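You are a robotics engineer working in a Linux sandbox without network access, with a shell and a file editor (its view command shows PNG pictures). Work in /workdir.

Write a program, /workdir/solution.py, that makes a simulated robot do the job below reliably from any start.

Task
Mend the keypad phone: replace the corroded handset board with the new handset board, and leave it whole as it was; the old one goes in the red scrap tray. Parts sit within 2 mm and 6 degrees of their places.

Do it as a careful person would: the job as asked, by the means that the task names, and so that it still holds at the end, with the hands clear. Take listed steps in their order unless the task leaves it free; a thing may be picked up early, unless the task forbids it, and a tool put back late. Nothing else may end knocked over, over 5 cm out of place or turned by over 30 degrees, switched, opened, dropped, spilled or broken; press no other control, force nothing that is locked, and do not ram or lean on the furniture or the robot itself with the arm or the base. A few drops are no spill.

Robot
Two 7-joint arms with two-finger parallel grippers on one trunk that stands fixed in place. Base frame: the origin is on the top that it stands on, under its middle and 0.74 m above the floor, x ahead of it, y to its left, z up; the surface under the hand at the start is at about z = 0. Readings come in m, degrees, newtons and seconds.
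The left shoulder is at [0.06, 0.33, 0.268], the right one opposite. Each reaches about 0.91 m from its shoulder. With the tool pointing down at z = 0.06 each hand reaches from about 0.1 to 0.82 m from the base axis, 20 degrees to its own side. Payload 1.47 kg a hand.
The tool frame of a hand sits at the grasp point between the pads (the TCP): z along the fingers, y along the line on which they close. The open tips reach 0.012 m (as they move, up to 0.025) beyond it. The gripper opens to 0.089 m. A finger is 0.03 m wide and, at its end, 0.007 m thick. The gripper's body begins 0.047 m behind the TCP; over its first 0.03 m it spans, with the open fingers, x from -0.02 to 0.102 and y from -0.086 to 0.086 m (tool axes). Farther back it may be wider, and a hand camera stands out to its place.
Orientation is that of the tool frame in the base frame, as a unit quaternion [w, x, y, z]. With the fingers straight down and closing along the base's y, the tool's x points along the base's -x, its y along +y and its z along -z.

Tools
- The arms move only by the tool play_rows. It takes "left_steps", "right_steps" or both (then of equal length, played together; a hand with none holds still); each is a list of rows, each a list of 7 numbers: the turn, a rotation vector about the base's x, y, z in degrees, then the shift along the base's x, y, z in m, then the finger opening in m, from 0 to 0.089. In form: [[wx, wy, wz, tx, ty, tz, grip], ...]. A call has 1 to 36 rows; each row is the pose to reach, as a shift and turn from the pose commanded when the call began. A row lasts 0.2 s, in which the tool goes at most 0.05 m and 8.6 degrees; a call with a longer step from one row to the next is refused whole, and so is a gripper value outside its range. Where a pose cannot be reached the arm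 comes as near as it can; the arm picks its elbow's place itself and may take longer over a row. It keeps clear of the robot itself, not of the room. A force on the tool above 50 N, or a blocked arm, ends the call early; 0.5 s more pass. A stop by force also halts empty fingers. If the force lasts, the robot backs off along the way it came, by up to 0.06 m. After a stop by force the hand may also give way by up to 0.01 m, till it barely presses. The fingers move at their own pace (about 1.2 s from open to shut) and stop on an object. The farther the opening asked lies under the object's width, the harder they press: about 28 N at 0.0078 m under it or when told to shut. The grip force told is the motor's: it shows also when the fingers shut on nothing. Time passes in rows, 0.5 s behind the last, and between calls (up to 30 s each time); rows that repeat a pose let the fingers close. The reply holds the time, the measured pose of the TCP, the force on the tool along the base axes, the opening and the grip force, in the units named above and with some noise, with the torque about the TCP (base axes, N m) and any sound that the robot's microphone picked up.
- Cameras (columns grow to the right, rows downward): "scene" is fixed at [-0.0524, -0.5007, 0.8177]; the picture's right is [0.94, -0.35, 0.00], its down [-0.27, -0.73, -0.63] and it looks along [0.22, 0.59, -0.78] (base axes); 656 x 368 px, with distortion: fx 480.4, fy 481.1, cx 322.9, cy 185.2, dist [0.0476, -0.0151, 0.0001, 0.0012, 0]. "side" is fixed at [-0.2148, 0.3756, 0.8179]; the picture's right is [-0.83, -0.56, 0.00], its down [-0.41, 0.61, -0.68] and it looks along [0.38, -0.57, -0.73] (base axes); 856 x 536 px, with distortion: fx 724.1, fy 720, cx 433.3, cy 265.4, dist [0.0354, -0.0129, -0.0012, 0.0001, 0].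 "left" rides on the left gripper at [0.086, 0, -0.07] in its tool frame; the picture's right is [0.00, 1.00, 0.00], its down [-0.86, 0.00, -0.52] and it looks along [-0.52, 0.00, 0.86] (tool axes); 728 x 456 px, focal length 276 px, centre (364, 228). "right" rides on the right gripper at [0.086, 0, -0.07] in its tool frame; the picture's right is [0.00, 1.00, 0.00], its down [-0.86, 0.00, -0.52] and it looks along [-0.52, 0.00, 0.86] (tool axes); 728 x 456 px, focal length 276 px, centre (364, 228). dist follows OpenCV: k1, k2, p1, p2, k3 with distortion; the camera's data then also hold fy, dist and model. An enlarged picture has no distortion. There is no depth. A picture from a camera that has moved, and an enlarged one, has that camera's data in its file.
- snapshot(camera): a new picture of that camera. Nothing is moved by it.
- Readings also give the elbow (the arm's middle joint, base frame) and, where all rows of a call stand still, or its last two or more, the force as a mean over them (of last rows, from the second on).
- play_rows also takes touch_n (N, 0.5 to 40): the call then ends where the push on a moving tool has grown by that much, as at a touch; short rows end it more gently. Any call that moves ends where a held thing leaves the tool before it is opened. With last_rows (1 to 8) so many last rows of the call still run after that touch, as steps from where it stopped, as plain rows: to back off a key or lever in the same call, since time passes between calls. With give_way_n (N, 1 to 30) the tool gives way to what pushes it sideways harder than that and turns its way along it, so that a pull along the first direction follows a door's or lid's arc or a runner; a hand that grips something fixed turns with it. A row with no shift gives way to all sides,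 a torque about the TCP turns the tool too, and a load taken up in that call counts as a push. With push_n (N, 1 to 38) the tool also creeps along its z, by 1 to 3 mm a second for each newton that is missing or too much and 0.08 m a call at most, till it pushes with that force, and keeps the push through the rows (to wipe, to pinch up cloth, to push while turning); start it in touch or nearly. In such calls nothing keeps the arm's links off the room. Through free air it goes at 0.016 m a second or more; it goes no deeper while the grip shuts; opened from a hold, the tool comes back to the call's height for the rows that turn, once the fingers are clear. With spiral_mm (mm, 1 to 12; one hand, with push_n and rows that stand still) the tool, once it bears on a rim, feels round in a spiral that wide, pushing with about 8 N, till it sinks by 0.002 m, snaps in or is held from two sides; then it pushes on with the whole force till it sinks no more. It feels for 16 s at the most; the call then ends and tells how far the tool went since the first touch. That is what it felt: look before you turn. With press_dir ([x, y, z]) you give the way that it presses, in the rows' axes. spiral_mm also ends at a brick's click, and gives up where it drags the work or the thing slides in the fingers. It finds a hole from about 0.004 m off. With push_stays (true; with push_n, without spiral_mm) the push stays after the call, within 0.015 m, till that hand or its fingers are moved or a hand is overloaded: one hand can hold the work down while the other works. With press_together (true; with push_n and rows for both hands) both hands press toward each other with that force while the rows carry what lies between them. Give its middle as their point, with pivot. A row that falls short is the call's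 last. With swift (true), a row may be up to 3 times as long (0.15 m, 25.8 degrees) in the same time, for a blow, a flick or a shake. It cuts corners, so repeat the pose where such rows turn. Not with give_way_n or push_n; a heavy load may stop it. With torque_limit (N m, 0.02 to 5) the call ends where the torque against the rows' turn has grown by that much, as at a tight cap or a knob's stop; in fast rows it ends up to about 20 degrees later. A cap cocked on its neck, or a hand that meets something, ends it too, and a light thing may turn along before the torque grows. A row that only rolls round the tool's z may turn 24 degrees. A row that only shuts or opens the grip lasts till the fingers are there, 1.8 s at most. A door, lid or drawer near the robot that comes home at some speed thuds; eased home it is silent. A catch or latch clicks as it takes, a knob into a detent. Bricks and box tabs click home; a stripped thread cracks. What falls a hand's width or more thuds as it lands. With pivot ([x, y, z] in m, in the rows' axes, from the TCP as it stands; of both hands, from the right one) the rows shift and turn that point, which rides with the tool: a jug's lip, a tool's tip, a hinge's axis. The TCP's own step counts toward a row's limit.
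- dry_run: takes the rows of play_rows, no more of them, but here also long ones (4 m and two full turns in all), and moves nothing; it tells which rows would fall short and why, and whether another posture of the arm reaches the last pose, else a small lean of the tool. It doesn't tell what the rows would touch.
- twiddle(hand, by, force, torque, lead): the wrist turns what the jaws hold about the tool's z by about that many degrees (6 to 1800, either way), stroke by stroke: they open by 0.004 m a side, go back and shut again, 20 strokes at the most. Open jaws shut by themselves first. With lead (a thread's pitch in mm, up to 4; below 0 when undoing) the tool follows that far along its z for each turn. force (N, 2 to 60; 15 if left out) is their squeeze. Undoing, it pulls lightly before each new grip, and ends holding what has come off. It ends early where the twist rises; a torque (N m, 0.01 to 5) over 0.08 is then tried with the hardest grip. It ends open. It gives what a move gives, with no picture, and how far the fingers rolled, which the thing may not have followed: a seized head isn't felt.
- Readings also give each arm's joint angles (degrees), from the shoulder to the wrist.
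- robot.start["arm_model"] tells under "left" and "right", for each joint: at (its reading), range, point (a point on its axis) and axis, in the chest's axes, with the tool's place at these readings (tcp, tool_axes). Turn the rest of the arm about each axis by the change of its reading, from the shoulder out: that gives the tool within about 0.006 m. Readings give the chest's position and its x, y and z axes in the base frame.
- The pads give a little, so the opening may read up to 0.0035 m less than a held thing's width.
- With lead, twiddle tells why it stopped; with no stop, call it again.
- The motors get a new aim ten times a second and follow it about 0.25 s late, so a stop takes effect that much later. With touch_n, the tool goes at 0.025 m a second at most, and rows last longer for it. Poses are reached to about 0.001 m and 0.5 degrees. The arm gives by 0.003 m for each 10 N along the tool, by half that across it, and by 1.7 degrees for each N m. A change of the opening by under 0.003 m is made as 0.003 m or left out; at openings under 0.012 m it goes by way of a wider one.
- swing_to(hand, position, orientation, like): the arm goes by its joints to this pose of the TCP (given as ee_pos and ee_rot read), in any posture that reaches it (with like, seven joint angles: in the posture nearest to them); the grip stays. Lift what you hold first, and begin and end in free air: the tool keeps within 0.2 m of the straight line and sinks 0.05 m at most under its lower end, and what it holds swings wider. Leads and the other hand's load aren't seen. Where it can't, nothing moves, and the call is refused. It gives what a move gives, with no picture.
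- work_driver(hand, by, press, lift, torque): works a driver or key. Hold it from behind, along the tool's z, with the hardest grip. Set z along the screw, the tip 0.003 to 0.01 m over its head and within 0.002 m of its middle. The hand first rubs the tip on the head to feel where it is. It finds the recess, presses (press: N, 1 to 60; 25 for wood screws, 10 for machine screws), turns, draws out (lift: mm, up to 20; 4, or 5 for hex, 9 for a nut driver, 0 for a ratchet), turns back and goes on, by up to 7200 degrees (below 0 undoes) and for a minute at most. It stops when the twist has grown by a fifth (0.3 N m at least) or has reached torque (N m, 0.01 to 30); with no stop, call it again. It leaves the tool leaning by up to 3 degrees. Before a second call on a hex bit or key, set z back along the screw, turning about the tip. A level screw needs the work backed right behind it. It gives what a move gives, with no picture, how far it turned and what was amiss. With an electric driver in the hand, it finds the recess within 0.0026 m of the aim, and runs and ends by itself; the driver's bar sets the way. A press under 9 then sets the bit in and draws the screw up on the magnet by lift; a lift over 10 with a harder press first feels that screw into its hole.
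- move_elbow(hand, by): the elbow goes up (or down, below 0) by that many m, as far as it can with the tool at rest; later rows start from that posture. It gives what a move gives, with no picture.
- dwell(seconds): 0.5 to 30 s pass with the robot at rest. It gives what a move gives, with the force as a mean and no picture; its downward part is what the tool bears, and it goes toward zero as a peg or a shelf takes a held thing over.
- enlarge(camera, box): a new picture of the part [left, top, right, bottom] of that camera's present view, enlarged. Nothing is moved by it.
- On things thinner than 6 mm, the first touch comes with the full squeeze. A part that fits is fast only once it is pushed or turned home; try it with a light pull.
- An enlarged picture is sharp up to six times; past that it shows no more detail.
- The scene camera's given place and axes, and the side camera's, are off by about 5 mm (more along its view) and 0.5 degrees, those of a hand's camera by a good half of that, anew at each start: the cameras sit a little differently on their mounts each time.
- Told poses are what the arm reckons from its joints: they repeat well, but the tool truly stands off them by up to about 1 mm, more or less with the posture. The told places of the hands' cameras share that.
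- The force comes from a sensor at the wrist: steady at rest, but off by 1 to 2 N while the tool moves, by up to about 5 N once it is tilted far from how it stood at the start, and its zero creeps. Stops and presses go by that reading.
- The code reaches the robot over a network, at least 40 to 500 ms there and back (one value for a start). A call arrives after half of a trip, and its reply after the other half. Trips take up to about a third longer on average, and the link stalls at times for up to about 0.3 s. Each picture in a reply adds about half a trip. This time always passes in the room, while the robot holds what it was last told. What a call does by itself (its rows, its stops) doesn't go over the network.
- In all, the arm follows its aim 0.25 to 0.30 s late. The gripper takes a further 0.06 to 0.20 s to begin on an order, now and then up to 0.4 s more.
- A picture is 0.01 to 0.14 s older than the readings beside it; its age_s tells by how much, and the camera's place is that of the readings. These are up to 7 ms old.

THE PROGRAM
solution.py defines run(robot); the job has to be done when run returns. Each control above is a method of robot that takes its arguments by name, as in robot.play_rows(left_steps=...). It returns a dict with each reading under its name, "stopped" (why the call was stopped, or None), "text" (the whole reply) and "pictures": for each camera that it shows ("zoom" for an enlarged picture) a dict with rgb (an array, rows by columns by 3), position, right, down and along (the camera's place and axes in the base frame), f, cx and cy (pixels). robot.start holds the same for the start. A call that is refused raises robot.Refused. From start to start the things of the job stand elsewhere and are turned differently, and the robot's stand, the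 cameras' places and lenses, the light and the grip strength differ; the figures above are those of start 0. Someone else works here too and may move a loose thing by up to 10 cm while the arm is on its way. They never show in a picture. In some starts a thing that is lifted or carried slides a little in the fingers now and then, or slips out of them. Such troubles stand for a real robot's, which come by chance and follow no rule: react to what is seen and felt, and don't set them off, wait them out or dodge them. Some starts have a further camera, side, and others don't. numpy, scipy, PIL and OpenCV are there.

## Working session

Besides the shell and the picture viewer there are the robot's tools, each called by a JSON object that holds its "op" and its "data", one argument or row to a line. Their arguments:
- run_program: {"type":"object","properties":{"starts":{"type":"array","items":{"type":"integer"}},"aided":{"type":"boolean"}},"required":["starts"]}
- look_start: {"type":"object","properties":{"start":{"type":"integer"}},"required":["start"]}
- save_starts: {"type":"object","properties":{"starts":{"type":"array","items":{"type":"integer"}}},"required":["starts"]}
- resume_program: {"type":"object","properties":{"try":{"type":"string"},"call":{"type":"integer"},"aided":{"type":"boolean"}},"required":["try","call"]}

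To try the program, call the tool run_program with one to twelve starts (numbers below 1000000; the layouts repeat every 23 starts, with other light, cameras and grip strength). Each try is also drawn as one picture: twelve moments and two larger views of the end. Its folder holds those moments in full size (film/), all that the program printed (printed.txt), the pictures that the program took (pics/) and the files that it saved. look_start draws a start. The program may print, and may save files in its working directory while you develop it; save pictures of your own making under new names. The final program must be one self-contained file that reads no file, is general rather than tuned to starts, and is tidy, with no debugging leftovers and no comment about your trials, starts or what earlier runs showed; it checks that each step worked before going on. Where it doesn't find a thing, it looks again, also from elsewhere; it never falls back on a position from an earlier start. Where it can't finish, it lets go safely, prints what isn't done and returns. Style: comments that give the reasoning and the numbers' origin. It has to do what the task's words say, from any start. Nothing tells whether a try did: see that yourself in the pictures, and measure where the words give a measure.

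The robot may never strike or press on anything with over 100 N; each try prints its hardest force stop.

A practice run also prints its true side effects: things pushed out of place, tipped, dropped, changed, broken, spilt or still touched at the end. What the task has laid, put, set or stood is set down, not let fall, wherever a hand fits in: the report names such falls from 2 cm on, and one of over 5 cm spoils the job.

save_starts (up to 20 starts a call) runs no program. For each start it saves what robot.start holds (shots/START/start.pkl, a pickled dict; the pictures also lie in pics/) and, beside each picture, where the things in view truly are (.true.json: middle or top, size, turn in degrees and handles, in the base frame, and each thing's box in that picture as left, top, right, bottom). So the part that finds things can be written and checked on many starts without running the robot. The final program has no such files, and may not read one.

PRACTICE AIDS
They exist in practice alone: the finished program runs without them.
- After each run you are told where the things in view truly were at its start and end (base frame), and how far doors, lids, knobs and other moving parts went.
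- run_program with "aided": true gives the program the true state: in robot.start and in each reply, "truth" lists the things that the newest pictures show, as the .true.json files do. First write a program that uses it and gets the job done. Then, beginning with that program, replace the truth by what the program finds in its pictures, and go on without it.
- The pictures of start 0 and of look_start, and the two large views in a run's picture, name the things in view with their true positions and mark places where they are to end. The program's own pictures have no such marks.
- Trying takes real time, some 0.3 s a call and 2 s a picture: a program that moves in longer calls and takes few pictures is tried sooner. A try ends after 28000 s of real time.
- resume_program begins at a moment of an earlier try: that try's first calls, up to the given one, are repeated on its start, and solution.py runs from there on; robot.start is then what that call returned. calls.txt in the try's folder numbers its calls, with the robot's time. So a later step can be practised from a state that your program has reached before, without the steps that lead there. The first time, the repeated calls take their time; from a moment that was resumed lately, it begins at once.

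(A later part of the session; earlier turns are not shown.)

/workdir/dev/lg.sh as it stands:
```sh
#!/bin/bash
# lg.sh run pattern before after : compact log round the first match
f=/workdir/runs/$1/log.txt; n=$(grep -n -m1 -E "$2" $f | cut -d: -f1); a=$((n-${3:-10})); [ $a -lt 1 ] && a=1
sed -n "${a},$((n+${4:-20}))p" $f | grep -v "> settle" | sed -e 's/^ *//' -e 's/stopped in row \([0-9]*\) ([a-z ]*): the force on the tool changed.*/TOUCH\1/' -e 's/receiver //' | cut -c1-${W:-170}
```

```bash
cd /workdir; for s in 5 7 12; do echo == $s; W=175 dev/lg.sh 021_start$s "PRINT" 7 22 | grep -v "> release\|> let_go"; done; for s in 8 10; do echo == $s; W=260 dev/lg.sh 021_start$s "PRINT" 8 1; done
```

```text
== 5
#83 t141 r (239.40 0.40 60.40|0.12 -0.46 -0.23) F [0.0, 0.2, -0.1] w13.9 17.4 
#84 t142 r (239.20 0.40 66.00|0.12 -0.46 -0.23) F [0.1, 0.0, -0.1] w13.9 17.6 
misfit 0.46 0.37
look v085 capsule (239.49 0.44 39.15|0.20 -0.17 0.58) q [0.95, 0.95, 0.82, 0.77]
grip (-0.09 0.40 27.06|-0.15 -0.30 -0.76)
> bring_over (206.48 185.44 7.34|0.06 0.00 0.00) 
#86 t146 r (206.00 186.20 66.00|0.12 -0.11 -0.69) F [0.3, 0.0, -0.1] w6.7 0.0 stopped in row 16 (right hand): the held thing left the tool; the commanded pose is now th
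PRINT Trying again: the capsule slipped out of the fingers.
#87 t147 r (206.00 186.00 65.80|0.12 -0.11 -0.57) F [0.2, 0.0, -0.1] w19.7 0.0 
#88 t149 r (206.10 185.90 73.70|0.12 -0.11 -0.57) F [0.2, 0.1, -0.2] w19.7 0.1 
> find capsule 
#89 t150 r (206.20 185.70 76.20|0.11 -0.11 0.11) F [0.1, -0.3, -0.3] w19.7 0.1 
misfit 8.90 -0.53
look v090 capsule None q [0.2, 0.21, 0.29, 0.36, 0.18, 0.21, 0.25, 0.36, 0.21, 0.32, 0.3, 0.3, 0.21, 0.23, 0.25, 0.2, 0.3, 0.27, 0.29, 0.29, 0.23, 0.32, 0.34, 0.23, 0.18, 0.38
#91 t153 r (195.90 185.50 189.80|0.11 0.23 -0.11) F [0.0, 0.0, -0.2] w19.7 0.1 
#93 t154 r (200.80 180.30 189.90|0.11 0.23 -0.11) F [0.0, 0.4, 0.0] w19.7 0.0 
look v094 capsule (207.51 180.35 7.49|-179.47 0.61 -0.14) q [1.0, 1.0, 0.89, 0.84]
#95 t157 r (207.70 179.80 65.80|0.46 -0.34 -0.12) F [0.1, -0.1, -0.1] w19.7 0.0 
misfit 0.30 -0.04
look v096 capsule (207.74 180.15 7.45|0.52 -0.59 0.04) q [1.0, 1.0, 0.84, 0.66]
misfit 5.46 0.14
#97 t159 r (208.10 180.00 351.00|0.46 -0.34 -0.12) F [0.0, -0.1, -0.2] w19.7 0.1 
> swing (330.00 -520.00 350.00|-90.00 0.00 180.00) 
#98 t162 r (330.80 -518.70 349.80|-89.92 0.16 0.00) F [0.0, -0.2, 0.1] w19.7 0.0 
J [24.8, -41.8, -39.6, 122.1, -25.0, 92.3, 81.9]
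> swing (230.00 0.00 350.00|0.00 0.00 180.00) 
#99 t164 l (228.50 -1.20 349.50|-0.12 -0.23 0.23) F [-0.1, -0.4, 0.2] w88.7 0.0 
J [61.5, -20.4, 1.4, 117.3, 0.2, 83.3, 62.6]
== 7
#84 t145 r (240.00 0.20 59.50|-0.12 0.34 -0.23) F [-0.3, -0.3, -0.7] w14.0 20.4 
#85 t146 r (240.00 -0.10 66.20|-0.12 0.34 -0.23) F [0.1, -0.2, -0.8] w14.0 20.4 
misfit 0.07 0.16
look v086 capsule (239.73 -0.21 39.31|-0.09 0.12 0.13) q [0.91, 0.91, 0.8, 0.77]
grip (0.42 0.14 26.99|0.04 0.17 -0.30)
> bring_over (206.81 185.10 6.03|-0.12 0.00 0.00) 
#87 t149 r (213.00 151.00 65.30|0.00 0.00 -0.23) F [-0.1, -0.2, -0.9] w5.9 0.0 stopped in row 13 (right hand): the held thing left the tool; the commanded pose is now th
PRINT Trying again: the capsule slipped out of the fingers.
#88 t151 r (213.20 151.20 65.40|-0.11 -0.00 -0.23) F [-0.3, -0.2, -0.5] w19.9 0.0 
#89 t152 r (213.00 151.00 72.60|-0.11 -0.00 -0.23) F [0.0, -0.3, -0.6] w19.9 0.1 
> find capsule 
#90 t154 r (213.20 151.00 75.80|-0.11 -0.00 -0.23) F [0.2, -0.6, -0.3] w19.9 0.0 
misfit 10.31 2.18
look v091 capsule None q [0.04, 0.12, 0.18, 0.18, 0.05, 0.11, 0.18, 0.16, 0.04, 0.18, 0.12, 0.16, 0.04, 0.14, 0.2, 0.16, 0.04, 0.18, 0.2, 0.18, 0.02, 0.2, 0.18, 0.18, 0.04, 0.
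#92 t156 r (201.60 150.90 190.60|-0.11 -0.11 0.11) F [0.3, -0.4, 0.1] w19.9 0.0 
#94 t158 r (212.10 101.40 189.30|-0.11 -0.11 0.11) F [0.2, -0.4, -0.1] w19.9 0.0 
look v095 capsule (219.06 99.56 1.01|67.84 -0.05 0.16) q [0.41, 1.0, 0.82, 0.84]
#96 t162 r (218.50 100.10 66.50|68.24 0.22 -0.13) F [0.0, -0.5, -0.2] w19.9 0.0 
misfit 0.75 0.80
look v097 capsule (218.95 100.30 1.81|67.90 0.02 0.22) q [1.0, 1.0, 0.84, 0.82]
misfit 90.82 -4.20
> pick capsule 
#98 t164 r (218.80 99.70 33.50|67.57 0.13 0.22) F [-0.1, 0.0, -0.6] w19.9 0.0 
#99 t166 r (219.00 100.10 33.30|68.08 -0.32 -0.35) F [-0.1, -0.2, -0.2] w19.9 0.1 
> lower 6.38 
#100 t167 r (218.80 99.90 32.30|68.08 -0.32 -0.35) F [0.1, -0.5, 0.0] w19.9 0.1 TOUCH5
PRINT Trying again: the fingers stop 4.6 mm short of the capsule.
== 12
grip (0.38 -0.07 28.24|-0.40 0.10 0.27)
> seat (163.37 0.37 27.62|0.24 -0.38 -0.07) 
#237 t383 r (163.80 0.10 62.00|-0.46 -0.46 0.46) F [-0.6, 0.1, -0.1] w31.8 20.3 
#238 t384 r (163.80 -0.20 62.20|-0.23 -0.34 0.34) F [-0.1, 0.2, 0.0] w31.8 20.7 
#239 t386 r (164.30 0.30 61.70|-0.46 0.00 -0.00) F [-0.4, 0.1, 0.1] w31.8 21.0 
#240 t387 r (163.60 -0.20 61.60|-0.12 -0.46 0.46) F [0.2, -0.1, -0.1] w23.4 0.1 stopped in row 4 (right hand): the held thing left the tool; the commanded pose is now the
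PRINT Trying again: the keypad slipped out of the fingers.
#241 t388 r (163.50 0.10 61.80|-0.12 -0.46 0.46) F [0.2, 0.2, 0.1] w35.7 0.0 
#242 t390 r (163.50 -0.40 69.40|-0.12 -0.46 0.46) F [-0.1, 0.0, -0.1] w35.7 0.1 
> find keypad 
#243 t391 r (163.90 0.30 72.70|0.34 -0.00 0.11) F [-0.1, 0.1, 0.1] w35.7 0.2 
misfit 3.51 -4.26
look v244 keypad (161.09 -1.27 28.49|4.72 1.27 -0.29) q [0.57, 0.9, 0.53, 0.57]
#245 t393 r (161.00 -1.00 68.00|4.70 0.00 -0.00) F [-0.1, 0.0, 0.2] w35.7 0.0 
misfit 0.21 0.06
look v246 keypad (161.04 -1.07 28.52|4.74 1.33 -0.34) q [0.9, 0.9, 0.55, 0.3]
misfit 3.57 1.48
> pick keypad 
#247 t394 r (160.80 -1.30 62.20|4.70 0.00 -0.00) F [-0.1, 0.0, 0.0] w35.7 0.0 
> lower 7.03 
#248 t397 r (160.80 -1.40 55.70|4.70 0.00 -0.00) F [0.1, 0.3, 0.5] w35.7 0.2 
misfit 0.23 0.37
look v249 keypad (160.98 -1.30 28.39|4.83 1.51 -0.34) q [0.9, 0.9, 0.28, 0.25]
misfit 0.23 0.37
#250 t400 r (160.80 -1.10 56.60|4.70 0.12 -0.22) F [0.0, -0.3, 3.2] w31.8 17.0 
#251 t402 r (161.00 -1.30 60.90|4.70 0.11 0.00) F [-0.2, 0.0, 0.2] w31.8 17.3 
== 8
> press (201.53 -0.33 34.45|-0.27 -0.14 0.31) 24 
#269 t433 r (201.10 -1.10 65.30|-0.34 -0.34 0.34) F [-0.6, -0.2, -0.4] w16.1 0.1 
#270 t434 r (201.80 0.20 64.10|-0.34 -0.34 0.34) F [-0.2, -0.1, -0.5] w16.1 0.0 
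> lower 7 
#271 t436 r (201.60 0.00 59.50|-0.23 -0.34 0.34) F [-0.4, -0.3, 0.4] w16.1 0.1 TOUCH10
> lower 12.00 24 
#272 t441 r (202.10 2.70 57.70|0.34 -0.12 0.23) F [-4.4, -5.1, 22.1] w15.1 1.5  heard: snap
#273 t443 r (201.90 1.20 58.00|0.23 -0.12 0.34) F [-0.1, 1.5, 2.2] w14.3 0.1 
PRINT Trying again: the right hand cannot reach there.
> let_go 
== 10
> press (202.22 0.79 34.34|0.08 0.10 -0.13) 24 
#249 t497 r (202.70 1.10 66.40|0.11 -0.00 0.11) F [-0.1, -0.1, 0.0] w16.4 0.1 
#250 t498 r (201.80 0.90 63.00|0.11 0.46 -0.46) F [-0.1, -0.4, 0.0] w16.1 0.0 
> lower 7 
#251 t501 r (201.90 1.00 59.70|0.11 0.46 -0.46) F [-0.1, -0.4, 0.5] w16.4 0.1 TOUCH9
> lower 12.00 24 
#252 t506 r (202.70 3.80 57.90|0.23 0.57 -0.23) F [-2.5, -4.3, 22.4] w16.8 1.6 
#253 t508 r (202.60 2.00 59.10|0.23 0.46 -0.23) F [-0.5, -0.1, 3.3] w15.7 0.1 
PRINT Trying again: the right hand cannot reach there.
> let_go 
```

```bash
cd /workdir; ls dev runs | head -100; wc -l dev/p*.py; cat dev/mk.sh; cat /tmp/sub.py
```

```text
dev:
cal.py
cal0.pkl
cal1.pkl
cal2.pkl
cal2.py
cal3.pkl
cal3.py
calj0.pkl
calj1.pkl
calj2.pkl
calj3.pkl
core.py
dbg.py
e1.py
e10.py
e11.py
e12.py
e2.py
e3.py
e4.py
e5.py
e6.py
e7.py
e8.py
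e9.py
kin.py
last.sh
lg.sh
lib.py
mk.sh
models.py
mont.py
old019
p1_geometry.py
p2_vision.py
p3_things.py
p4_hand.py
p5_task.py
rect.py
vis.py
vt.py
x1.py
x2.py

runs:
003_start0
004_start0
005_start0
006_start0
007_start0
008_start0
008_start1
008_start2
008_start3
009_start0
010_start0
011_start0
012_start0
013_start0
014_start0
015_start0
016_start0
017_start0
018_start0
019_start1
019_start2
019_start3
019_start4
020_start10
020_start11
020_start12
020_start5
020_start6
020_start7
020_start8
020_start9
021_start10
021_start11
021_start12
021_start5
021_start6
021_start7
021_start8
021_start9
   84 dev/p1_geometry.py
  154 dev/p2_vision.py
  126 dev/p3_things.py
  315 dev/p4_hand.py
  125 dev/p5_task.py
  804 total
#!/bin/bash
cd /workdir/dev; cat p1_geometry.py p2_vision.py p3_things.py p4_hand.py p5_task.py "$@" > /workdir/solution.py; python3 -c "import ast;ast.parse(open('/workdir/solution.py').read())"
def sub(f,a,b):
    f='/workdir/dev/'+f; s=open(f).read(); assert s.count(a)==1,(f,s.count(a),a); open(f,'w').write(s.replace(a,b))
def between(f,a,b,new):
    f='/workdir/dev/'+f; s=open(f).read(); i=s.index(a); j=s.index(b,i); open(f,'w').write(s[:i]+new+s[j:])
```

```bash
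cd /workdir; cat dev/p1_geometry.py dev/p2_vision.py
```

```text
"""Mend the keypad phone: put the new handset board in place of the corroded one.

The phone is a stack in a vice: shell, board, then receiver capsule, display and keypad in
fences on the board, and the front cover, which pulls off and clicks on (see the leaflet).
The right hand lays the upper parts out on the cream rest, the left hand changes the boards,
and the right hand builds the stack up again. Each hand works across the middle, since it
cannot point down close to its own shoulder.

The fences leave less than a millimetre of play, so every part is measured with the hand's
camera before it is gripped, while it is held, and after it is laid; heights are felt.

Lengths are in mm and angles in degrees; poses are 4 x 4 matrices. A thing's frame lies in
the middle of its underside, with x toward the phone's earpiece and z up.
"""
from contextlib import suppress
from dataclasses import dataclass
from functools import partial

import cv2
import numpy as np
from numpy.linalg import inv, norm
from scipy.spatial.transform import Rotation


class Mishap(Exception):
    """A step did not work, but a new look and a new grip may mend it."""


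class Stuck(Exception):
    """The job cannot go on."""


# ---------------------------------------------------------------------------------- poses

def pose(x=0.0, y=0.0, z=0.0, yaw=0.0, pitch=0.0, roll=0.0):
    matrix = np.eye(4)
    matrix[:3, :3] = Rotation.from_euler("ZYX", [yaw, pitch, roll], degrees=True).as_matrix()
    matrix[:3, 3] = x, y, z
    return matrix


def carry(frame, points):
    """Points given in a frame, in the axes that the frame itself is given in."""
    return np.asarray(points, float) @ frame[:3, :3].T + frame[:3, 3]


def shift_between(start, end):
    return end[:3, 3] - start[:3, 3]


def turn_between(start, end):
    """The rotation vector, about the base's axes, that leads from one pose to another."""
    return Rotation.from_matrix(end[:3, :3] @ start[:3, :3].T).as_rotvec(degrees=True)


def moved(frame, shift=(0, 0, 0), turn=(0, 0, 0)):
    """A pose shifted along the base's axes and turned about them on its own origin."""
    result = frame.copy()
    result[:3, :3] = Rotation.from_rotvec(turn, degrees=True).as_matrix() @ frame[:3, :3]
    result[:3, 3] += shift
    return result


def raised(frame, height):
    return moved(frame, (0, 0, height))


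def heading(frame):
    return np.degrees(np.arctan2(frame[1, 0], frame[0, 0]))


def tilt(frame):
    return np.degrees(np.arccos(np.clip(frame[2, 2], -1, 1)))


def level(frame):
    return pose(*frame[:3, 3], yaw=heading(frame))


def facing(frame, yaw):
    """Of the two poses of a thing that is alike at both ends, the one nearer to a heading."""
    return frame if np.cos(np.radians(heading(frame) - yaw)) >= 0 else frame @ pose(yaw=180)


# --------------------------------------------------------------------------------- seeing
# A thing is known by its edges. Each probe is a short piece of an edge whose inner side has
# more of some tint than its outer side; that holds in any light and under any colour cast.

LIGHT = np.array([1, 1, 1]) / 3
DARK = -LIGHT
RED = np.array([1, -1, 0])
SCARLET = np.array([1, -1.3, 0])  # cream has none of this
GREEN = np.array([-0.5, 1, -0.5])
AMBER = np.array([1, 0, -1])
OLIVE = np.array([-0.3, 2, -1.3])

PROBE = np.dtype([("at", float, 3), ("along", float, 3), ("out", float, 3),
                  ("tint", float, 3), ("size", float), ("wall", float)])


def edge(start, end, out, tint, size, wall=0.0):
    """Probes about every 4 mm along an edge of a feature that is `size` across.

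    `wall` is the height of a side of the same tint below the edge (below 0 in a window).
    """
    start, end = np.array(start, float), np.array(end, float)
    count = int(np.clip(norm(end - start) / 4, 1, 10))
    step = (end - start) / count
    return np.array([(start + (i + 0.5) * step, 0.35 * step, out, tint, size, wall)
                     for i in range(count)], PROBE)


def patch(x, y, z, length, width, tint, wall=0.0):
    """Probes round a level rectangle, but for its corners, which may be rounded."""
    middle, size = np.array([x, y, z]), min(length, width)
    sides = []
    for axis, depth, span in (((1, 0, 0), length, width), ((0, 1, 0), width, length)):
        half = np.cross((0, 0, 1), axis) * (span / 2 - size / 10)
        for out in (np.array(axis), -np.array(axis)):
            centre = middle + out * depth / 2
            sides.append(edge(centre - half, centre + half, out, tint, size, wall))
    return np.concatenate(sides)


class View:
    """An enlarged picture (these have no distortion) and the pose of its camera."""

    def __init__(self, picture, mount_error):
        self.rgb = cv2.GaussianBlur(picture["rgb"].astype(np.float32), (0, 0), 0.8)
        self.focal = picture["f"]
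        self.centre = np.array([picture["cx"], picture["cy"]]) - 0.5  # to pixel indices
        self.told = pose(*np.multiply(picture["position"], 1000))
        axes = np.transpose([picture["right"], picture["down"], picture["along"]])
        self.told[:3, :3] = Rotation.from_matrix(axes).as_matrix()
        self.camera = self.told @ mount_error

    def colours(self, points):
        """The colours seen at points in space; NaN outside the picture."""
        local = carry(inv(self.camera), points)
        pixels = self.centre + self.focal * local[..., :2] / np.maximum(local[..., 2:], 1)
        rows = pixels.reshape(-1, points.shape[-2], 2).astype(np.float32)
        return cv2.remap(self.rgb, rows, None, cv2.INTER_LINEAR,
                         borderValue=(np.nan,) * 3).reshape(points.shape)

    def pixel(self, frame):
        """The size of a pixel at that place."""
        return norm(shift_between(self.camera, frame)) / self.focal

    def face(self, probes, frame):
        """The mean colour within an outline."""
        points = probes["at"] * np.linspace((0, 0, 1), (0.9, 0.9, 1), 10)[:, None]
        return np.nan_to_num(self.colours(carry(frame, points))).mean((0, 1))

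    def candidates(self, probes, frame, span, swing, grain, count):
        """The likeliest poses within `span` and `swing` of a frame, in that frame's plane.

        The picture is laid flat on the plane and the probes are slid and turned over it,
        in steps that move none of them by more than `grain`.
        """
        probes = probes[probes["size"] >= 2 * grain]
        cell = grain / 1.5
        radius = norm(probes["at"][:, :2], axis=1).max()
        reach, margin = int(span / cell) + 1, int((radius + grain) / cell) + 2
        ticks = np.arange(-reach - margin, reach + margin + 1) * cell
        grid = np.broadcast_arrays(ticks[:, None], ticks, probes["at"][:, 2].max())
        plan = cv2.GaussianBlur(self.colours(carry(frame, np.stack(grid, -1))), (0, 0), 0.6)
        tints, which = np.unique(probes["tint"], axis=0, return_inverse=True)
        layers = [plan @ tint.astype(np.float32) for tint in tints]
        side = 2 * reach + 1
        found = []
        for yaw in np.linspace(-swing, swing, 2 * int(np.radians(swing) * radius / grain) + 3):
            inner, outer = (carry(pose(yaw=yaw), probes["at"] + way * grain * probes["out"])
                            for way in (-1, 1))
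            corners = np.rint(np.hstack([inner[:, :2], outer[:, :2]]) / cell).astype(int) + margin
            score = np.zeros((side, side), np.float32)
            for k, (a, b, c, d) in zip(which.ravel(), corners):
                step = layers[k][a:a + side, b:b + side] - layers[k][c:c + side, d:d + side]
                step = np.fmax(step, 0) ** 2
                score += step / (step + 20 ** 2)  # so that no one glaring edge outvotes the rest
            score = cv2.GaussianBlur(score, (0, 0), 1)
            rows, columns = np.nonzero(score == cv2.dilate(score, np.ones((9, 9), np.uint8)))
            for n in np.argsort(-score[rows, columns])[:count]:
                found.append((score[rows[n], columns[n]],
                              (rows[n] - reach) * cell, (columns[n] - reach) * cell, yaw))
        picked = []
        for _, x, y, yaw in sorted(found, reverse=True):
            if len(picked) < count and all(
                    np.hypot(x - u, y - v) > 4 * grain or np.cos(np.radians(yaw - w)) < 0.8
                    for u, v, w in picked):
                picked.append((x, y, yaw))
        return [frame @ pose(x, y, 0, yaw) for x, y, yaw in picked]

    def edge_offsets(self, probes, frame, reach):
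        """How far out from each probe, within `reach`, its edge shows, and whether it does."""
        # Where a wall faces the camera, the outline runs along its foot.
        eye = carry(inv(frame), self.camera[:3, 3])
        in_sight = np.sum((eye - probes["at"]) * probes["out"], 1) * probes["wall"] > 0
        at = carry(frame, probes["at"] - np.outer(in_sight * np.abs(probes["wall"]), (0, 0, 1)))
        along, out = probes["along"] @ frame[:3, :3].T, probes["out"] @ frame[:3, :3].T
        gap = max(reach / 4, 1.5 * self.pixel(frame))
        offsets = np.linspace(-reach, reach, 33)
        lines = at[:, None] + np.linspace(-1, 1, 7)[:, None] * along[:, None]
        inner, outer = (
            self.colours(lines[:, :, None] + (offsets + way * gap)[:, None] * out[:, None, None])
            for way in (-1, 1))
        steps = np.nan_to_num(np.einsum("psc,pc->ps", (inner - outer).mean(1), probes["tint"]))
        peak, where = steps.max(1), steps.argmax(1)
        weight = np.fmax(steps - 0.7 * peak[:, None], 0)
        weight *= np.abs(offsets - offsets[where, None]) < 2 * gap
        shows = (peak > 8) & (where > 0) & (where < 32)  # 8 levels is well over the grain
        return at, along, out, weight @ offsets / (weight.sum(1) + 1e-9), shows

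    def fit(self, probes, guess, grain, lean=3.0, swing=10.0):
        """The pose that lays the probes on their edges, and the share of them that agree.

        Each edge and the camera span a plane in which its probe has to lie. The search for
        edges narrows round by round, stray ones lose their weight, and what the picture
        leaves open stays near the guess (by 20 mm, `lean` and `swing`).
        """
        frame, finest = guess, max(0.4, grain / 5, 2 * self.pixel(guess))
        for reach in (*np.geomspace(1.5 * grain, finest, 5), finest):
            used = probes[probes["size"] >= min(4 / 3 * reach, probes["size"].max())]
            at, along, out, offset, shows = self.edge_offsets(used, frame, reach)
            normal = np.cross(at + offset[:, None] * out - self.camera[:3, 3], along)
            normal /= norm(normal, axis=1, keepdims=True)
            effect = np.hstack([normal, np.radians(np.cross(at - frame[:3, 3], normal))])
            error = offset * np.sum(normal * out, 1)
            prior = np.diag((reach / 4 / np.array([20, 20, 20, lean, lean, swing])) ** 2)
            back = np.r_[shift_between(frame, guess), turn_between(frame, guess)]
            change = np.zeros(6)
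            for scale in np.array([1, 0.5, 0.25, 0.25, 0.25]) * reach:
                weighted = effect.T * shows / (1 + ((effect @ change - error) / scale) ** 2)
                change = np.linalg.solve(weighted @ effect + prior,
                                         weighted @ error + prior @ back)
            frame = moved(frame, change[:3], change[3:])
        return frame, np.mean(shows & (np.abs(effect @ change - error) < reach / 2))
```

```bash
cd /workdir; cat dev/p3_things.py
```

```text
# --------------------------------------------------------------------------------- things
# Sizes are those of the parts themselves, measured on close pictures and with the jaws.

DOWN = pose(roll=180)  # the tool pointing down, its camera on the side of +x
PAD = 15               # half the width of a finger


def tip_reach(opening):
    """How far the fingertips stand beyond the TCP: they swing on links 55 mm long."""
    return np.sqrt(55 ** 2 - (opening / 2 - 9) ** 2) - 30.05


@dataclass(eq=False)
class Thing:
    name: str
    features: list
    grain: float          # step of the search for it, under half its telling features' size
    alike_ends: bool = False
    face: object = None   # a tint of its face, where another thing has the same outline

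    def __post_init__(self):
        self.probes = np.concatenate(self.features)


@dataclass(eq=False)
class Part(Thing):
    height: float = 0
    width: float = 0      # where it is gripped
    play: float = 0       # how much wider the jaws open to take it or let it go
    depth: float = 0      # height of the fingers' lowest corner over its underside
    corner: float = PAD   # place of that corner along its x
    pitch: float = 0      # lean of the fingers, which lifts their other corner
    hover: float = 6      # height over its seat at which it clears its neighbours
    slack: float = 1.2    # height over its seat up to which a touch means that it is in
    soft: bool = False

    def grip(self, height, opening):
        """The tool's pose in the part's frame, with the lowest corner at that height."""
        return (pose(self.corner, 0, height, pitch=self.pitch) @ DOWN
                @ pose(-PAD, 0, -tip_reach(opening)))


# The cover's sides are flush with the shell's, so the pads keep 2.5 mm above the joint.
# The keys stand 8 mm over that joint.
COVER = Part("front cover", [
    patch(0, 0, 7, 114, 48, RED, wall=7),
    patch(23.5, 0, 7, 34.8, 32, -RED, wall=-1),
    patch(-27, 0, 7, 42, 34, -RED, wall=-1),
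], grain=2, height=7, width=48, play=10, depth=2.5, hover=11, slack=2.6)

# The keypad's base lies between fences, so it is taken by its keys, with the fingertips
# standing on the base's rim (37 mm wide, 3 mm high).
KEYPAD = Part("keypad", [
    patch(16.6, 11.3, 7, 6.4, 10, GREEN, wall=2),
    patch(16.6, -11.3, 7, 6.4, 10, RED, wall=2),
    *(patch(x, y, 7, 4.4, 2.9, DARK) for x in (8.2, -0.15, -8.6) for y in (0.1, -11.3)),
    patch(-17, 0.1, 7, 4.4, 2.9, DARK),
], grain=1.2, height=7, width=32.8, play=3.2, depth=3, soft=True)

# The gap between the display's fences (1.5 mm high) is hardly wider than a finger: leaning
# by 7 degrees puts one corner down in the gap and the other over the fence.
DISPLAY = Part("display", [
    patch(2.85, 0, 4, 34.5, 32.55, DARK),
    patch(-18.8, 0, 4, 5.1, 21.6, AMBER),
], grain=1.5, height=4, width=36, play=3.5, depth=0.3, corner=10, pitch=7)

CAPSULE = Part("receiver capsule", [
    patch(0, 0, 4, 6, 14, AMBER),
    *(patch(x, y, 4, 0.9, 0.9, DARK) for x in (-1.2, 1.2) for y in (-5, -3, -1, 1, 3, 5)),
], grain=0.45, alike_ends=True, height=4, width=14, play=6, depth=1, slack=2.7)

# A board is 1 mm thick and can be reached only through a notch in each side of the shell,
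# 3.8 mm deep and just a finger wide: leaning by 12 degrees lets one corner in.
BOARD_GRIP = dict(height=2.5, width=42, play=3.5, depth=-2.3, corner=11, pitch=12, slack=2.6)
OLD_BOARD = Part("corroded board", [
    patch(0, 0, 1, 108, 42, OLIVE, wall=1),
], grain=2, alike_ends=True, face=RED, **BOARD_GRIP)
NEW_BOARD = Part("new board", [
    patch(0, 0, 1, 108, 42, GREEN, wall=1),
    patch(10.8, -1.05, 1, 8.64, 18.9, LIGHT),
    patch(25.92, 3.15, 1, 12.96, 14.7, -GREEN),
    *(patch(x, y, 1, 4.65, 4.65, LIGHT) for x in (-44, -36, -28, -20, -10) for y in (-12, 0, 12)),
], grain=2, **BOARD_GRIP)

# The frames of the tray and of the rest lie on the surface that takes things.
TRAY = Thing("red scrap tray", [patch(0, 0, 21, 147, 84, RED, wall=25)], 4, alike_ends=True,
             face=SCARLET)
TRAY_END = Thing("tray's end", [TRAY.probes[TRAY.probes["at"][:, 0] > 15]], 4)  # past the fingers
REST = Thing("cream rest", [patch(0, 0, 0, 200, 160, AMBER, wall=5)], 4, alike_ends=True)

# Places on the rest, a finger's room apart and clear of its pedestals and of the left arm's foot.
PARKING = {COVER: pose(32, 53), KEYPAD: pose(-23, -6), DISPLAY: pose(64, -4), CAPSULE: pose(21, 0)}

# Where the parts lie on a board, and the board under the cover.
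ON_BOARD = {KEYPAD: pose(-27, 0, 1), DISPLAY: pose(21, 0, 1), CAPSULE: pose(49, 0, 1)}


def finger_edges(opening):
    """The outline of the fingers as the hand's camera sees it, in the tool's frame."""
    half, tip = opening / 2, tip_reach(opening)
    return np.concatenate([probes for s in (1, -1) for probes in (
        edge((16, s * (half + 7), tip - 4), (16, s * (half + 7), tip - 17), (0, s, 0), DARK, 7),
        edge((15, s * (half + 3), tip - 1), (15, s * (half + 6), tip - 1), (0.71, 0, 0.71), DARK, 7),
        edge((10, s * half, tip - 1), (-10, s * half, tip - 1), (0, -s, 0), DARK, 7),
        edge((-15, s * half, tip - 7), (-15, s * half, tip - 23), (0, -s, 0), DARK, 7))])


def bounds(probes, frame, margin):
    """The corners of a box round probes, with a margin on all sides."""
    low, high = probes["at"].min(0) - margin, probes["at"].max(0) + margin
    return carry(frame, [(x, y, z) for x in (low[0], high[0]) for y in (low[1], high[1])
                         for z in (low[2] + margin, high[2] - margin)])


def misfit(part, place, goal):
    """How far any point of a part lies aside of its goal, and how far above it."""
    if part.alike_ends:
        place = facing(place, heading(goal))
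    off = carry(place, part.probes["at"]) - carry(goal, part.probes["at"])
    return norm(off[:, :2], axis=1).max(), off[:, 2].max()


def lies_at(part, place, goal, aside, above):
    return bool(np.all(np.less(misfit(part, place, goal), (aside, above))))
```

```bash
cd /workdir; cat dev/p4_hand.py
```

```text
# ---------------------------------------------------------------------------------- a hand

MOUNT = pose(86.2, 0, -70.3, pitch=-31.13) @ pose(yaw=90)  # the camera in the tool's frame
MIDDLE = pose(245, 0, 0)  # of the mat that both hands reach, where a search begins
TRAVEL = 66     # TCP height at which fingers and load clear the keys, the highest thing at 34
SURVEY = 190    # TCP height from which one picture covers most of the mat
OVERHEAD = 350  # TCP height that clears the leaflet (265 mm), also where a swing sags
ACROSS = [66, -20, 0, 145, 0, 55, 66]  # joint angles of either arm reaching across, elbow up
FITS = 0.65     # share of a thing's probes that have to agree; look-alikes stay below it
# Pitch and roll to try on a part that has slid or fallen: a fit catches about 2 degrees.
LEANS = [(0, 0), (4, 0), (-4, 0), (9, 0), (-9, 0), (0, 8), (0, -8), (15, 0), (-15, 0)]


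def clear(tool):
    """A pose of the tool, raised if need be to the height for travelling."""
    return raised(tool, max(0, TRAVEL - tool[2, 3]))


class Hand:
    def __init__(self, robot, side, places):
        self.robot, self.side = robot, side
        self.places = places  # where each thing was last seen or let go; both hands share it
        self.outward = 1 if side == "left" else -1
        self.read(robot.start)
        self.opening = 89
        self.lens = robot.start["pictures"][side]
        self.mount, self.mount_error, self.calibrated = MOUNT, np.eye(4), False
        self.held = self.grip = None  # the part in the jaws and its pose in the tool's frame

    # ---- moving

    def read(self, reply):
        w, x, y, z = reply[f"{self.side}_ee_rot"]
        self.tool = pose(*np.multiply(reply[f"{self.side}_ee_pos"], 1000))
        self.tool[:3, :3] = Rotation.from_quat([x, y, z, w]).as_matrix()
        self.width = 1000 * reply[f"{self.side}_grip_width"]
        self.squeeze = reply[f"{self.side}_finger_force"]
        self.told = reply["text"]

    def play(self, poses, touch=None):
        """Pass through poses, a row each. Tells whether a touch ended it.

        Rows count from the last reading, so an error in one call never adds to the next.
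        """
        rows = [[*turn_between(self.tool, p), *shift_between(self.tool, p) / 1000,
                 self.opening / 1000] for p in poses]
        options = {"touch_n": touch} if touch else {}
        reply = self.robot.play_rows(**{f"{self.side}_steps": np.array(rows).tolist()}, **options)
        self.read(reply)
        if self.held and not self.holds(self.held):
            raise Mishap(f"the {self.held.name} slipped out of the fingers")
        if reply["stopped"] and not touch:
            raise Mishap(f"the {self.side} hand was stopped: {reply['stopped']}")
        return bool(reply["stopped"])

    def move(self, *targets, stride=30.0, touch=None):
        """Go through poses in straight lines, resting a row at each so as to cut no corner."""
        poses = [self.tool]
        for target in targets:
            start = poses[-1]
            shift, turn = shift_between(start, target), turn_between(start, target)
            count = int(max(norm(shift) / stride, norm(turn) / 7)) + 1
            poses += [moved(start, shift * k, turn * k) for k in np.arange(1, count + 1) / count]
            poses.append(target)
        for first in range(1, len(poses), 36):
            if self.play(poses[first:first + 36], touch):
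                return True
            if not touch and norm(shift_between(self.tool, poses[first:first + 36][-1])) > 8:
                raise Mishap(f"the {self.side} hand cannot reach there")
        return False

    def travel(self, target):
        """Go to a pose over the top of all things on the mat, and warily down among them."""
        if norm(shift_between(self.tool, target)[:2]) > 3 or target[2, 3] > TRAVEL - 1:
            self.move(clear(self.tool), clear(target), stride=15 if self.held else 35)
        if target[2, 3] < TRAVEL - 1 and self.move(target, stride=4, touch=5):
            raise Mishap(f"something is in the {self.side} hand's way")

    def settle(self, target):
        """Come to within 0.35 mm and 0.3 degrees of a pose.

        The arm ignores steps under a millimetre and ends each longer one about half a
        millimetre off, so it hops aside and comes back until its reading is right. It makes
        up for half of the error only, since the other half is chance.
        """
        for n in range(10):
            shift, turn = shift_between(self.tool, target), turn_between(self.tool, target)
            if np.abs(shift[:2]).max() < 0.35 and abs(turn[2]) < 0.3 and abs(shift[2]) < 1:
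                return
            aside = moved(target, (6 * np.cos(2.4 * n), 6 * np.sin(2.4 * n), 1.5), (0, 0, 2))
            self.move(aside, moved(self.tool, shift / 2, turn / 2))

    def lower(self, distance, force=1.5):
        """Go straight down till a touch; short rows keep the overshoot under a newton."""
        return self.move(raised(self.tool, -distance), stride=0.6, touch=force)

    def set_jaws(self, opening):
        self.opening = opening
        self.play([self.tool] * 3)

    def holds(self, part):
        return abs(self.width - part.width) < 3 and self.squeeze > 5

    def swing(self, target):
        x, y, z, w = Rotation.from_matrix(target[:3, :3]).as_quat().tolist()
        self.read(self.robot.swing_to(hand=self.side, position=(target[:3, 3] / 1000).tolist(),
                                      orientation=[w, x, y, z], like=ACROSS))

    def park(self):
        """Go up and out to the arm's own side, where the other arm has the whole mat."""
        self.move(raised(self.tool, max(0, OVERHEAD - self.tool[2, 3])), stride=40)
        self.swing(pose(330, 520 * self.outward, OVERHEAD, yaw=90 * self.outward) @ DOWN)

    def enter(self):
        self.swing(pose(230, 0, OVERHEAD) @ DOWN)
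        if not self.calibrated:
            self.calibrate()

    # ---- looking

    def view(self, points=None):
        """A picture enlarged round points in space, or else the camera's whole view."""
        size = np.array(self.lens["rgb"].shape[1::-1])
        middle, share = size / 2, 1
        if points is not None:
            local = carry(inv(self.tool @ self.mount @ self.mount_error), points)
            pixels = self.lens["f"] * local[:, :2] / np.maximum(local[:, 2:], 1)
            share = np.clip((np.ptp(pixels, axis=0) / size).max(), 1 / 6, 1)  # sharp to six times
            middle = (pixels.min(0) + pixels.max(0)) / 2 + (self.lens["cx"], self.lens["cy"])
        corner = np.clip(middle - share * size / 2, 0, (1 - share) * size)
        box = np.rint([*corner, *corner + share * size]).astype(int).tolist()
        view = View(self.robot.enlarge(camera=self.side, box=box)["pictures"]["zoom"],
                    self.mount_error)
        self.tool = view.told @ inv(self.mount)
        return view

    def vantages(self, near):
        """Poses for a wide look round a place, kept clear of the trunk and the leaflet."""
        for x, y in ((-10, 0), (-80, -110), (-80, 110), (50, -110), (50, 110)):
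            yield pose(np.clip(near[0, 3] + x, 150, 280), np.clip(near[1, 3] + y, -300, 300),
                       SURVEY) @ DOWN

    def calibrate(self):
        """Find how the camera really sits on its mount, from where it sees the fingers."""
        self.opening = 50  # all of both fingers' outline shows
        for vantage in self.vantages(MIDDLE):
            self.travel(vantage)
            self.set_jaws(self.opening)
            probes, tool = finger_edges(self.width), self.tool
            view = self.view(bounds(probes, tool, 8))
            # The mount is off by up to about 6 mm, but by only 0.3 degrees.
            seen, quality = max((view.fit(probes, tool @ pose(z=z), 3.4, lean=0.3, swing=0.3)
                                 for z in (-4, 0, 4)), key=lambda fit: fit[1])
            if quality > 0.85:
                self.mount = inv(tool) @ view.told
                self.mount_error = inv(view.told) @ tool @ inv(seen) @ view.told
                self.calibrated = True
                return
        raise Stuck(f"the {self.side} camera does not show its fingers clearly")

    def look(self, thing, guess, span=10, swing=15, expected=True):
        """The thing's pose, if it shows near a guess from where the hand is now.

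        Fingers and glare may hide half of it, so less will do just where it is expected.
        """
        probes = thing.probes.copy()
        if thing is self.held and thing.soft:  # squeezed, it would seem to lie farther off
            probes["at"][:, 1] *= self.width / thing.width
        view = self.view(bounds(probes, guess, span + 3))
        fits = []
        for pitch, roll in LEANS if isinstance(thing, Part) else LEANS[:1]:
            frame = guess @ pose(pitch=pitch, roll=roll)
            starts = [frame, *view.candidates(probes, frame, span, swing, thing.grain, 3)]
            fits += [view.fit(probes, start, thing.grain) for start in starts]
            seen, quality = max(fits, key=lambda fit: fit[1])
            if quality > FITS + 0.1:
                break
        if thing.face is not None and view.face(probes, seen) @ thing.face < 0:
            return None
        least = 0.4 if expected and misfit(thing, seen, guess)[0] < 2.5 else FITS
        return seen if quality >= least else None

    def inspect(self, thing, guess):
        """Go over a thing and measure it from there."""
        for _ in range(2):
            if isinstance(thing, Part):
                self.opening = thing.width + thing.play
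                self.travel(clear(level(guess) @ thing.grip(thing.height + 8, thing.width)))
            else:
                self.travel(next(self.vantages(guess)))
            seen = self.look(thing, guess)
            if seen is None or norm(shift_between(guess, seen)) < 5:
                break
            guess = seen
        return seen

    def sightings(self, thing):
        """Likely poses of a thing: its last place, then what shows in wide views round it."""
        if thing in self.places:
            yield self.places[thing]
        grain = max(thing.grain, 1.4)  # a pixel of the wide view is about 1.2 mm
        for vantage in self.vantages(self.places.get(thing, MIDDLE)):
            self.travel(vantage)
            view = self.view()
            # Things lie on the mat or a rest (2 to 14 mm high) or on the phone (26 mm).
            starts = [start for height in (7, 22) for start in view.candidates(
                thing.probes, pose(*vantage[:2, 3], height), 220, 180, grain, 6)]
            fits = [view.fit(thing.probes, start, grain) for start in starts]
            for guess, quality in sorted(fits, key=lambda fit: -fit[1])[:4]:
                if quality > 0.4:
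                    self.travel(next(self.vantages(guess)))
                    seen = self.look(thing, guess, span=20, swing=20, expected=False)
                    if seen is not None:
                        # Either wrist turns well inward, and only a little outward.
                        yield facing(seen, -45 * self.outward) if thing.alike_ends else seen

    def find(self, thing):
        """A thing's pose as it is now. The hand ends over it."""
        for guess in self.sightings(thing):
            seen = self.inspect(thing, guess)
            if seen is not None:
                self.places[thing] = seen if isinstance(thing, Part) else level(seen)
                return self.places[thing]
        raise Stuck(f"the {thing.name} is nowhere to be seen")

    # ---- handling

    def measure_grip(self):
        """See where the held part sits in the fingers now; it may have slid."""
        seen = self.look(self.held, self.tool @ self.grip)
        if seen is None:
            raise Mishap(f"the {self.held.name} does not show in the fingers")
        self.grip = inv(self.tool) @ seen

    def pick(self, part):
        """Take a part that has just been found, and lift it clear."""
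        place = self.places[part] if tilt(self.places[part]) > 4 else level(self.places[part])
        self.opening = part.width + part.play
        self.travel(place @ part.grip(part.height + 3, self.opening))
        self.settle(place @ part.grip(part.height + 3, self.opening))
        # Down to the grip's depth and a little more, or till the fingertips stand on
        # something; they reach farther as they shut.
        target = place @ part.grip(part.depth, part.width)
        self.lower(self.tool[2, 3] - target[2, 3] + 0.8)
        short = self.tool[2, 3] - target[2, 3]
        if short > 1.8:
            raise Mishap(f"the fingers stop {short:.1f} mm short of the {part.name}")
        if short < -0.5:
            self.move(raised(self.tool, -short))
        seen = self.look(part, place)
        if seen is None or misfit(part, seen, place)[0] > 2:
            raise Mishap(f"the {part.name} is no longer where it was seen")
        self.set_jaws(part.width - 8)  # the full grip
        if not self.holds(part):
            raise Mishap(f"the jaws shut to {self.width:.1f} mm, not on the {part.name}")
        self.held, self.grip = part, inv(self.tool) @ place
        if self.move(raised(self.tool, 6), stride=1, touch=20):
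            raise Mishap(f"the {part.name} does not come free")
        self.move(clear(self.tool), stride=10)
        self.measure_grip()

    def bring_over(self, goal):
        self.travel(clear(goal @ inv(self.grip)))
        self.measure_grip()

    def touch_down(self, goal):
        """Lower the held part onto whatever surface lies at a place, by feel."""
        self.travel(raised(goal, 12) @ inv(self.grip))
        if not self.lower(20):
            raise Mishap(f"there is nothing under the {self.held.name} to put it on")

    def seat(self, goal):
        """Line the held part up over its seat and lower it in."""
        part, over = self.held, raised(goal, self.held.hover)
        for _ in range(4):
            self.travel(over @ inv(self.grip))
            self.settle(over @ inv(self.grip))
            self.measure_grip()
            if misfit(part, self.tool @ self.grip, over)[0] > 0.7:
                continue
            self.lower(part.hover + 2)
            if misfit(part, self.tool @ self.grip, goal)[1] < part.slack:
                return
            self.move(raised(self.tool, part.hover), stride=2)
            self.measure_grip()
        raise Mishap(f"the {part.name} does not go into its seat")

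    def release(self):
        """Open just enough to free the part, and rise."""
        opening = self.width + 4
        if self.held:
            self.places[self.held] = self.tool @ self.grip
            opening, self.held = self.held.width + self.held.play, None
        self.set_jaws(min(opening, 89))
        self.move(raised(self.tool, 8), clear(raised(self.tool, 8)), stride=4)

    def let_go(self):
        """After a mishap: set down what is still held, open and rise."""
        if self.held and self.holds(self.held):
            with suppress(Mishap):
                self.lower(self.tool[2, 3] - 20)
        self.release()

    def press(self, spot, force):
        """Push with the fingertips on a spot. Tells whether something was heard to snap."""
        self.opening = 16  # the fingers' links stand upright, so the push does not spread them
        self.travel(raised(spot, 4) @ DOWN @ pose(z=-tip_reach(self.opening)))
        if not self.lower(7):
            raise Mishap("there is nothing there to press on")
        self.lower(force / 2, force)  # the arm gives by 0.3 mm a newton
        snapped = "heard" in self.told
        self.move(raised(self.tool, 10), stride=5)
        return snapped
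```

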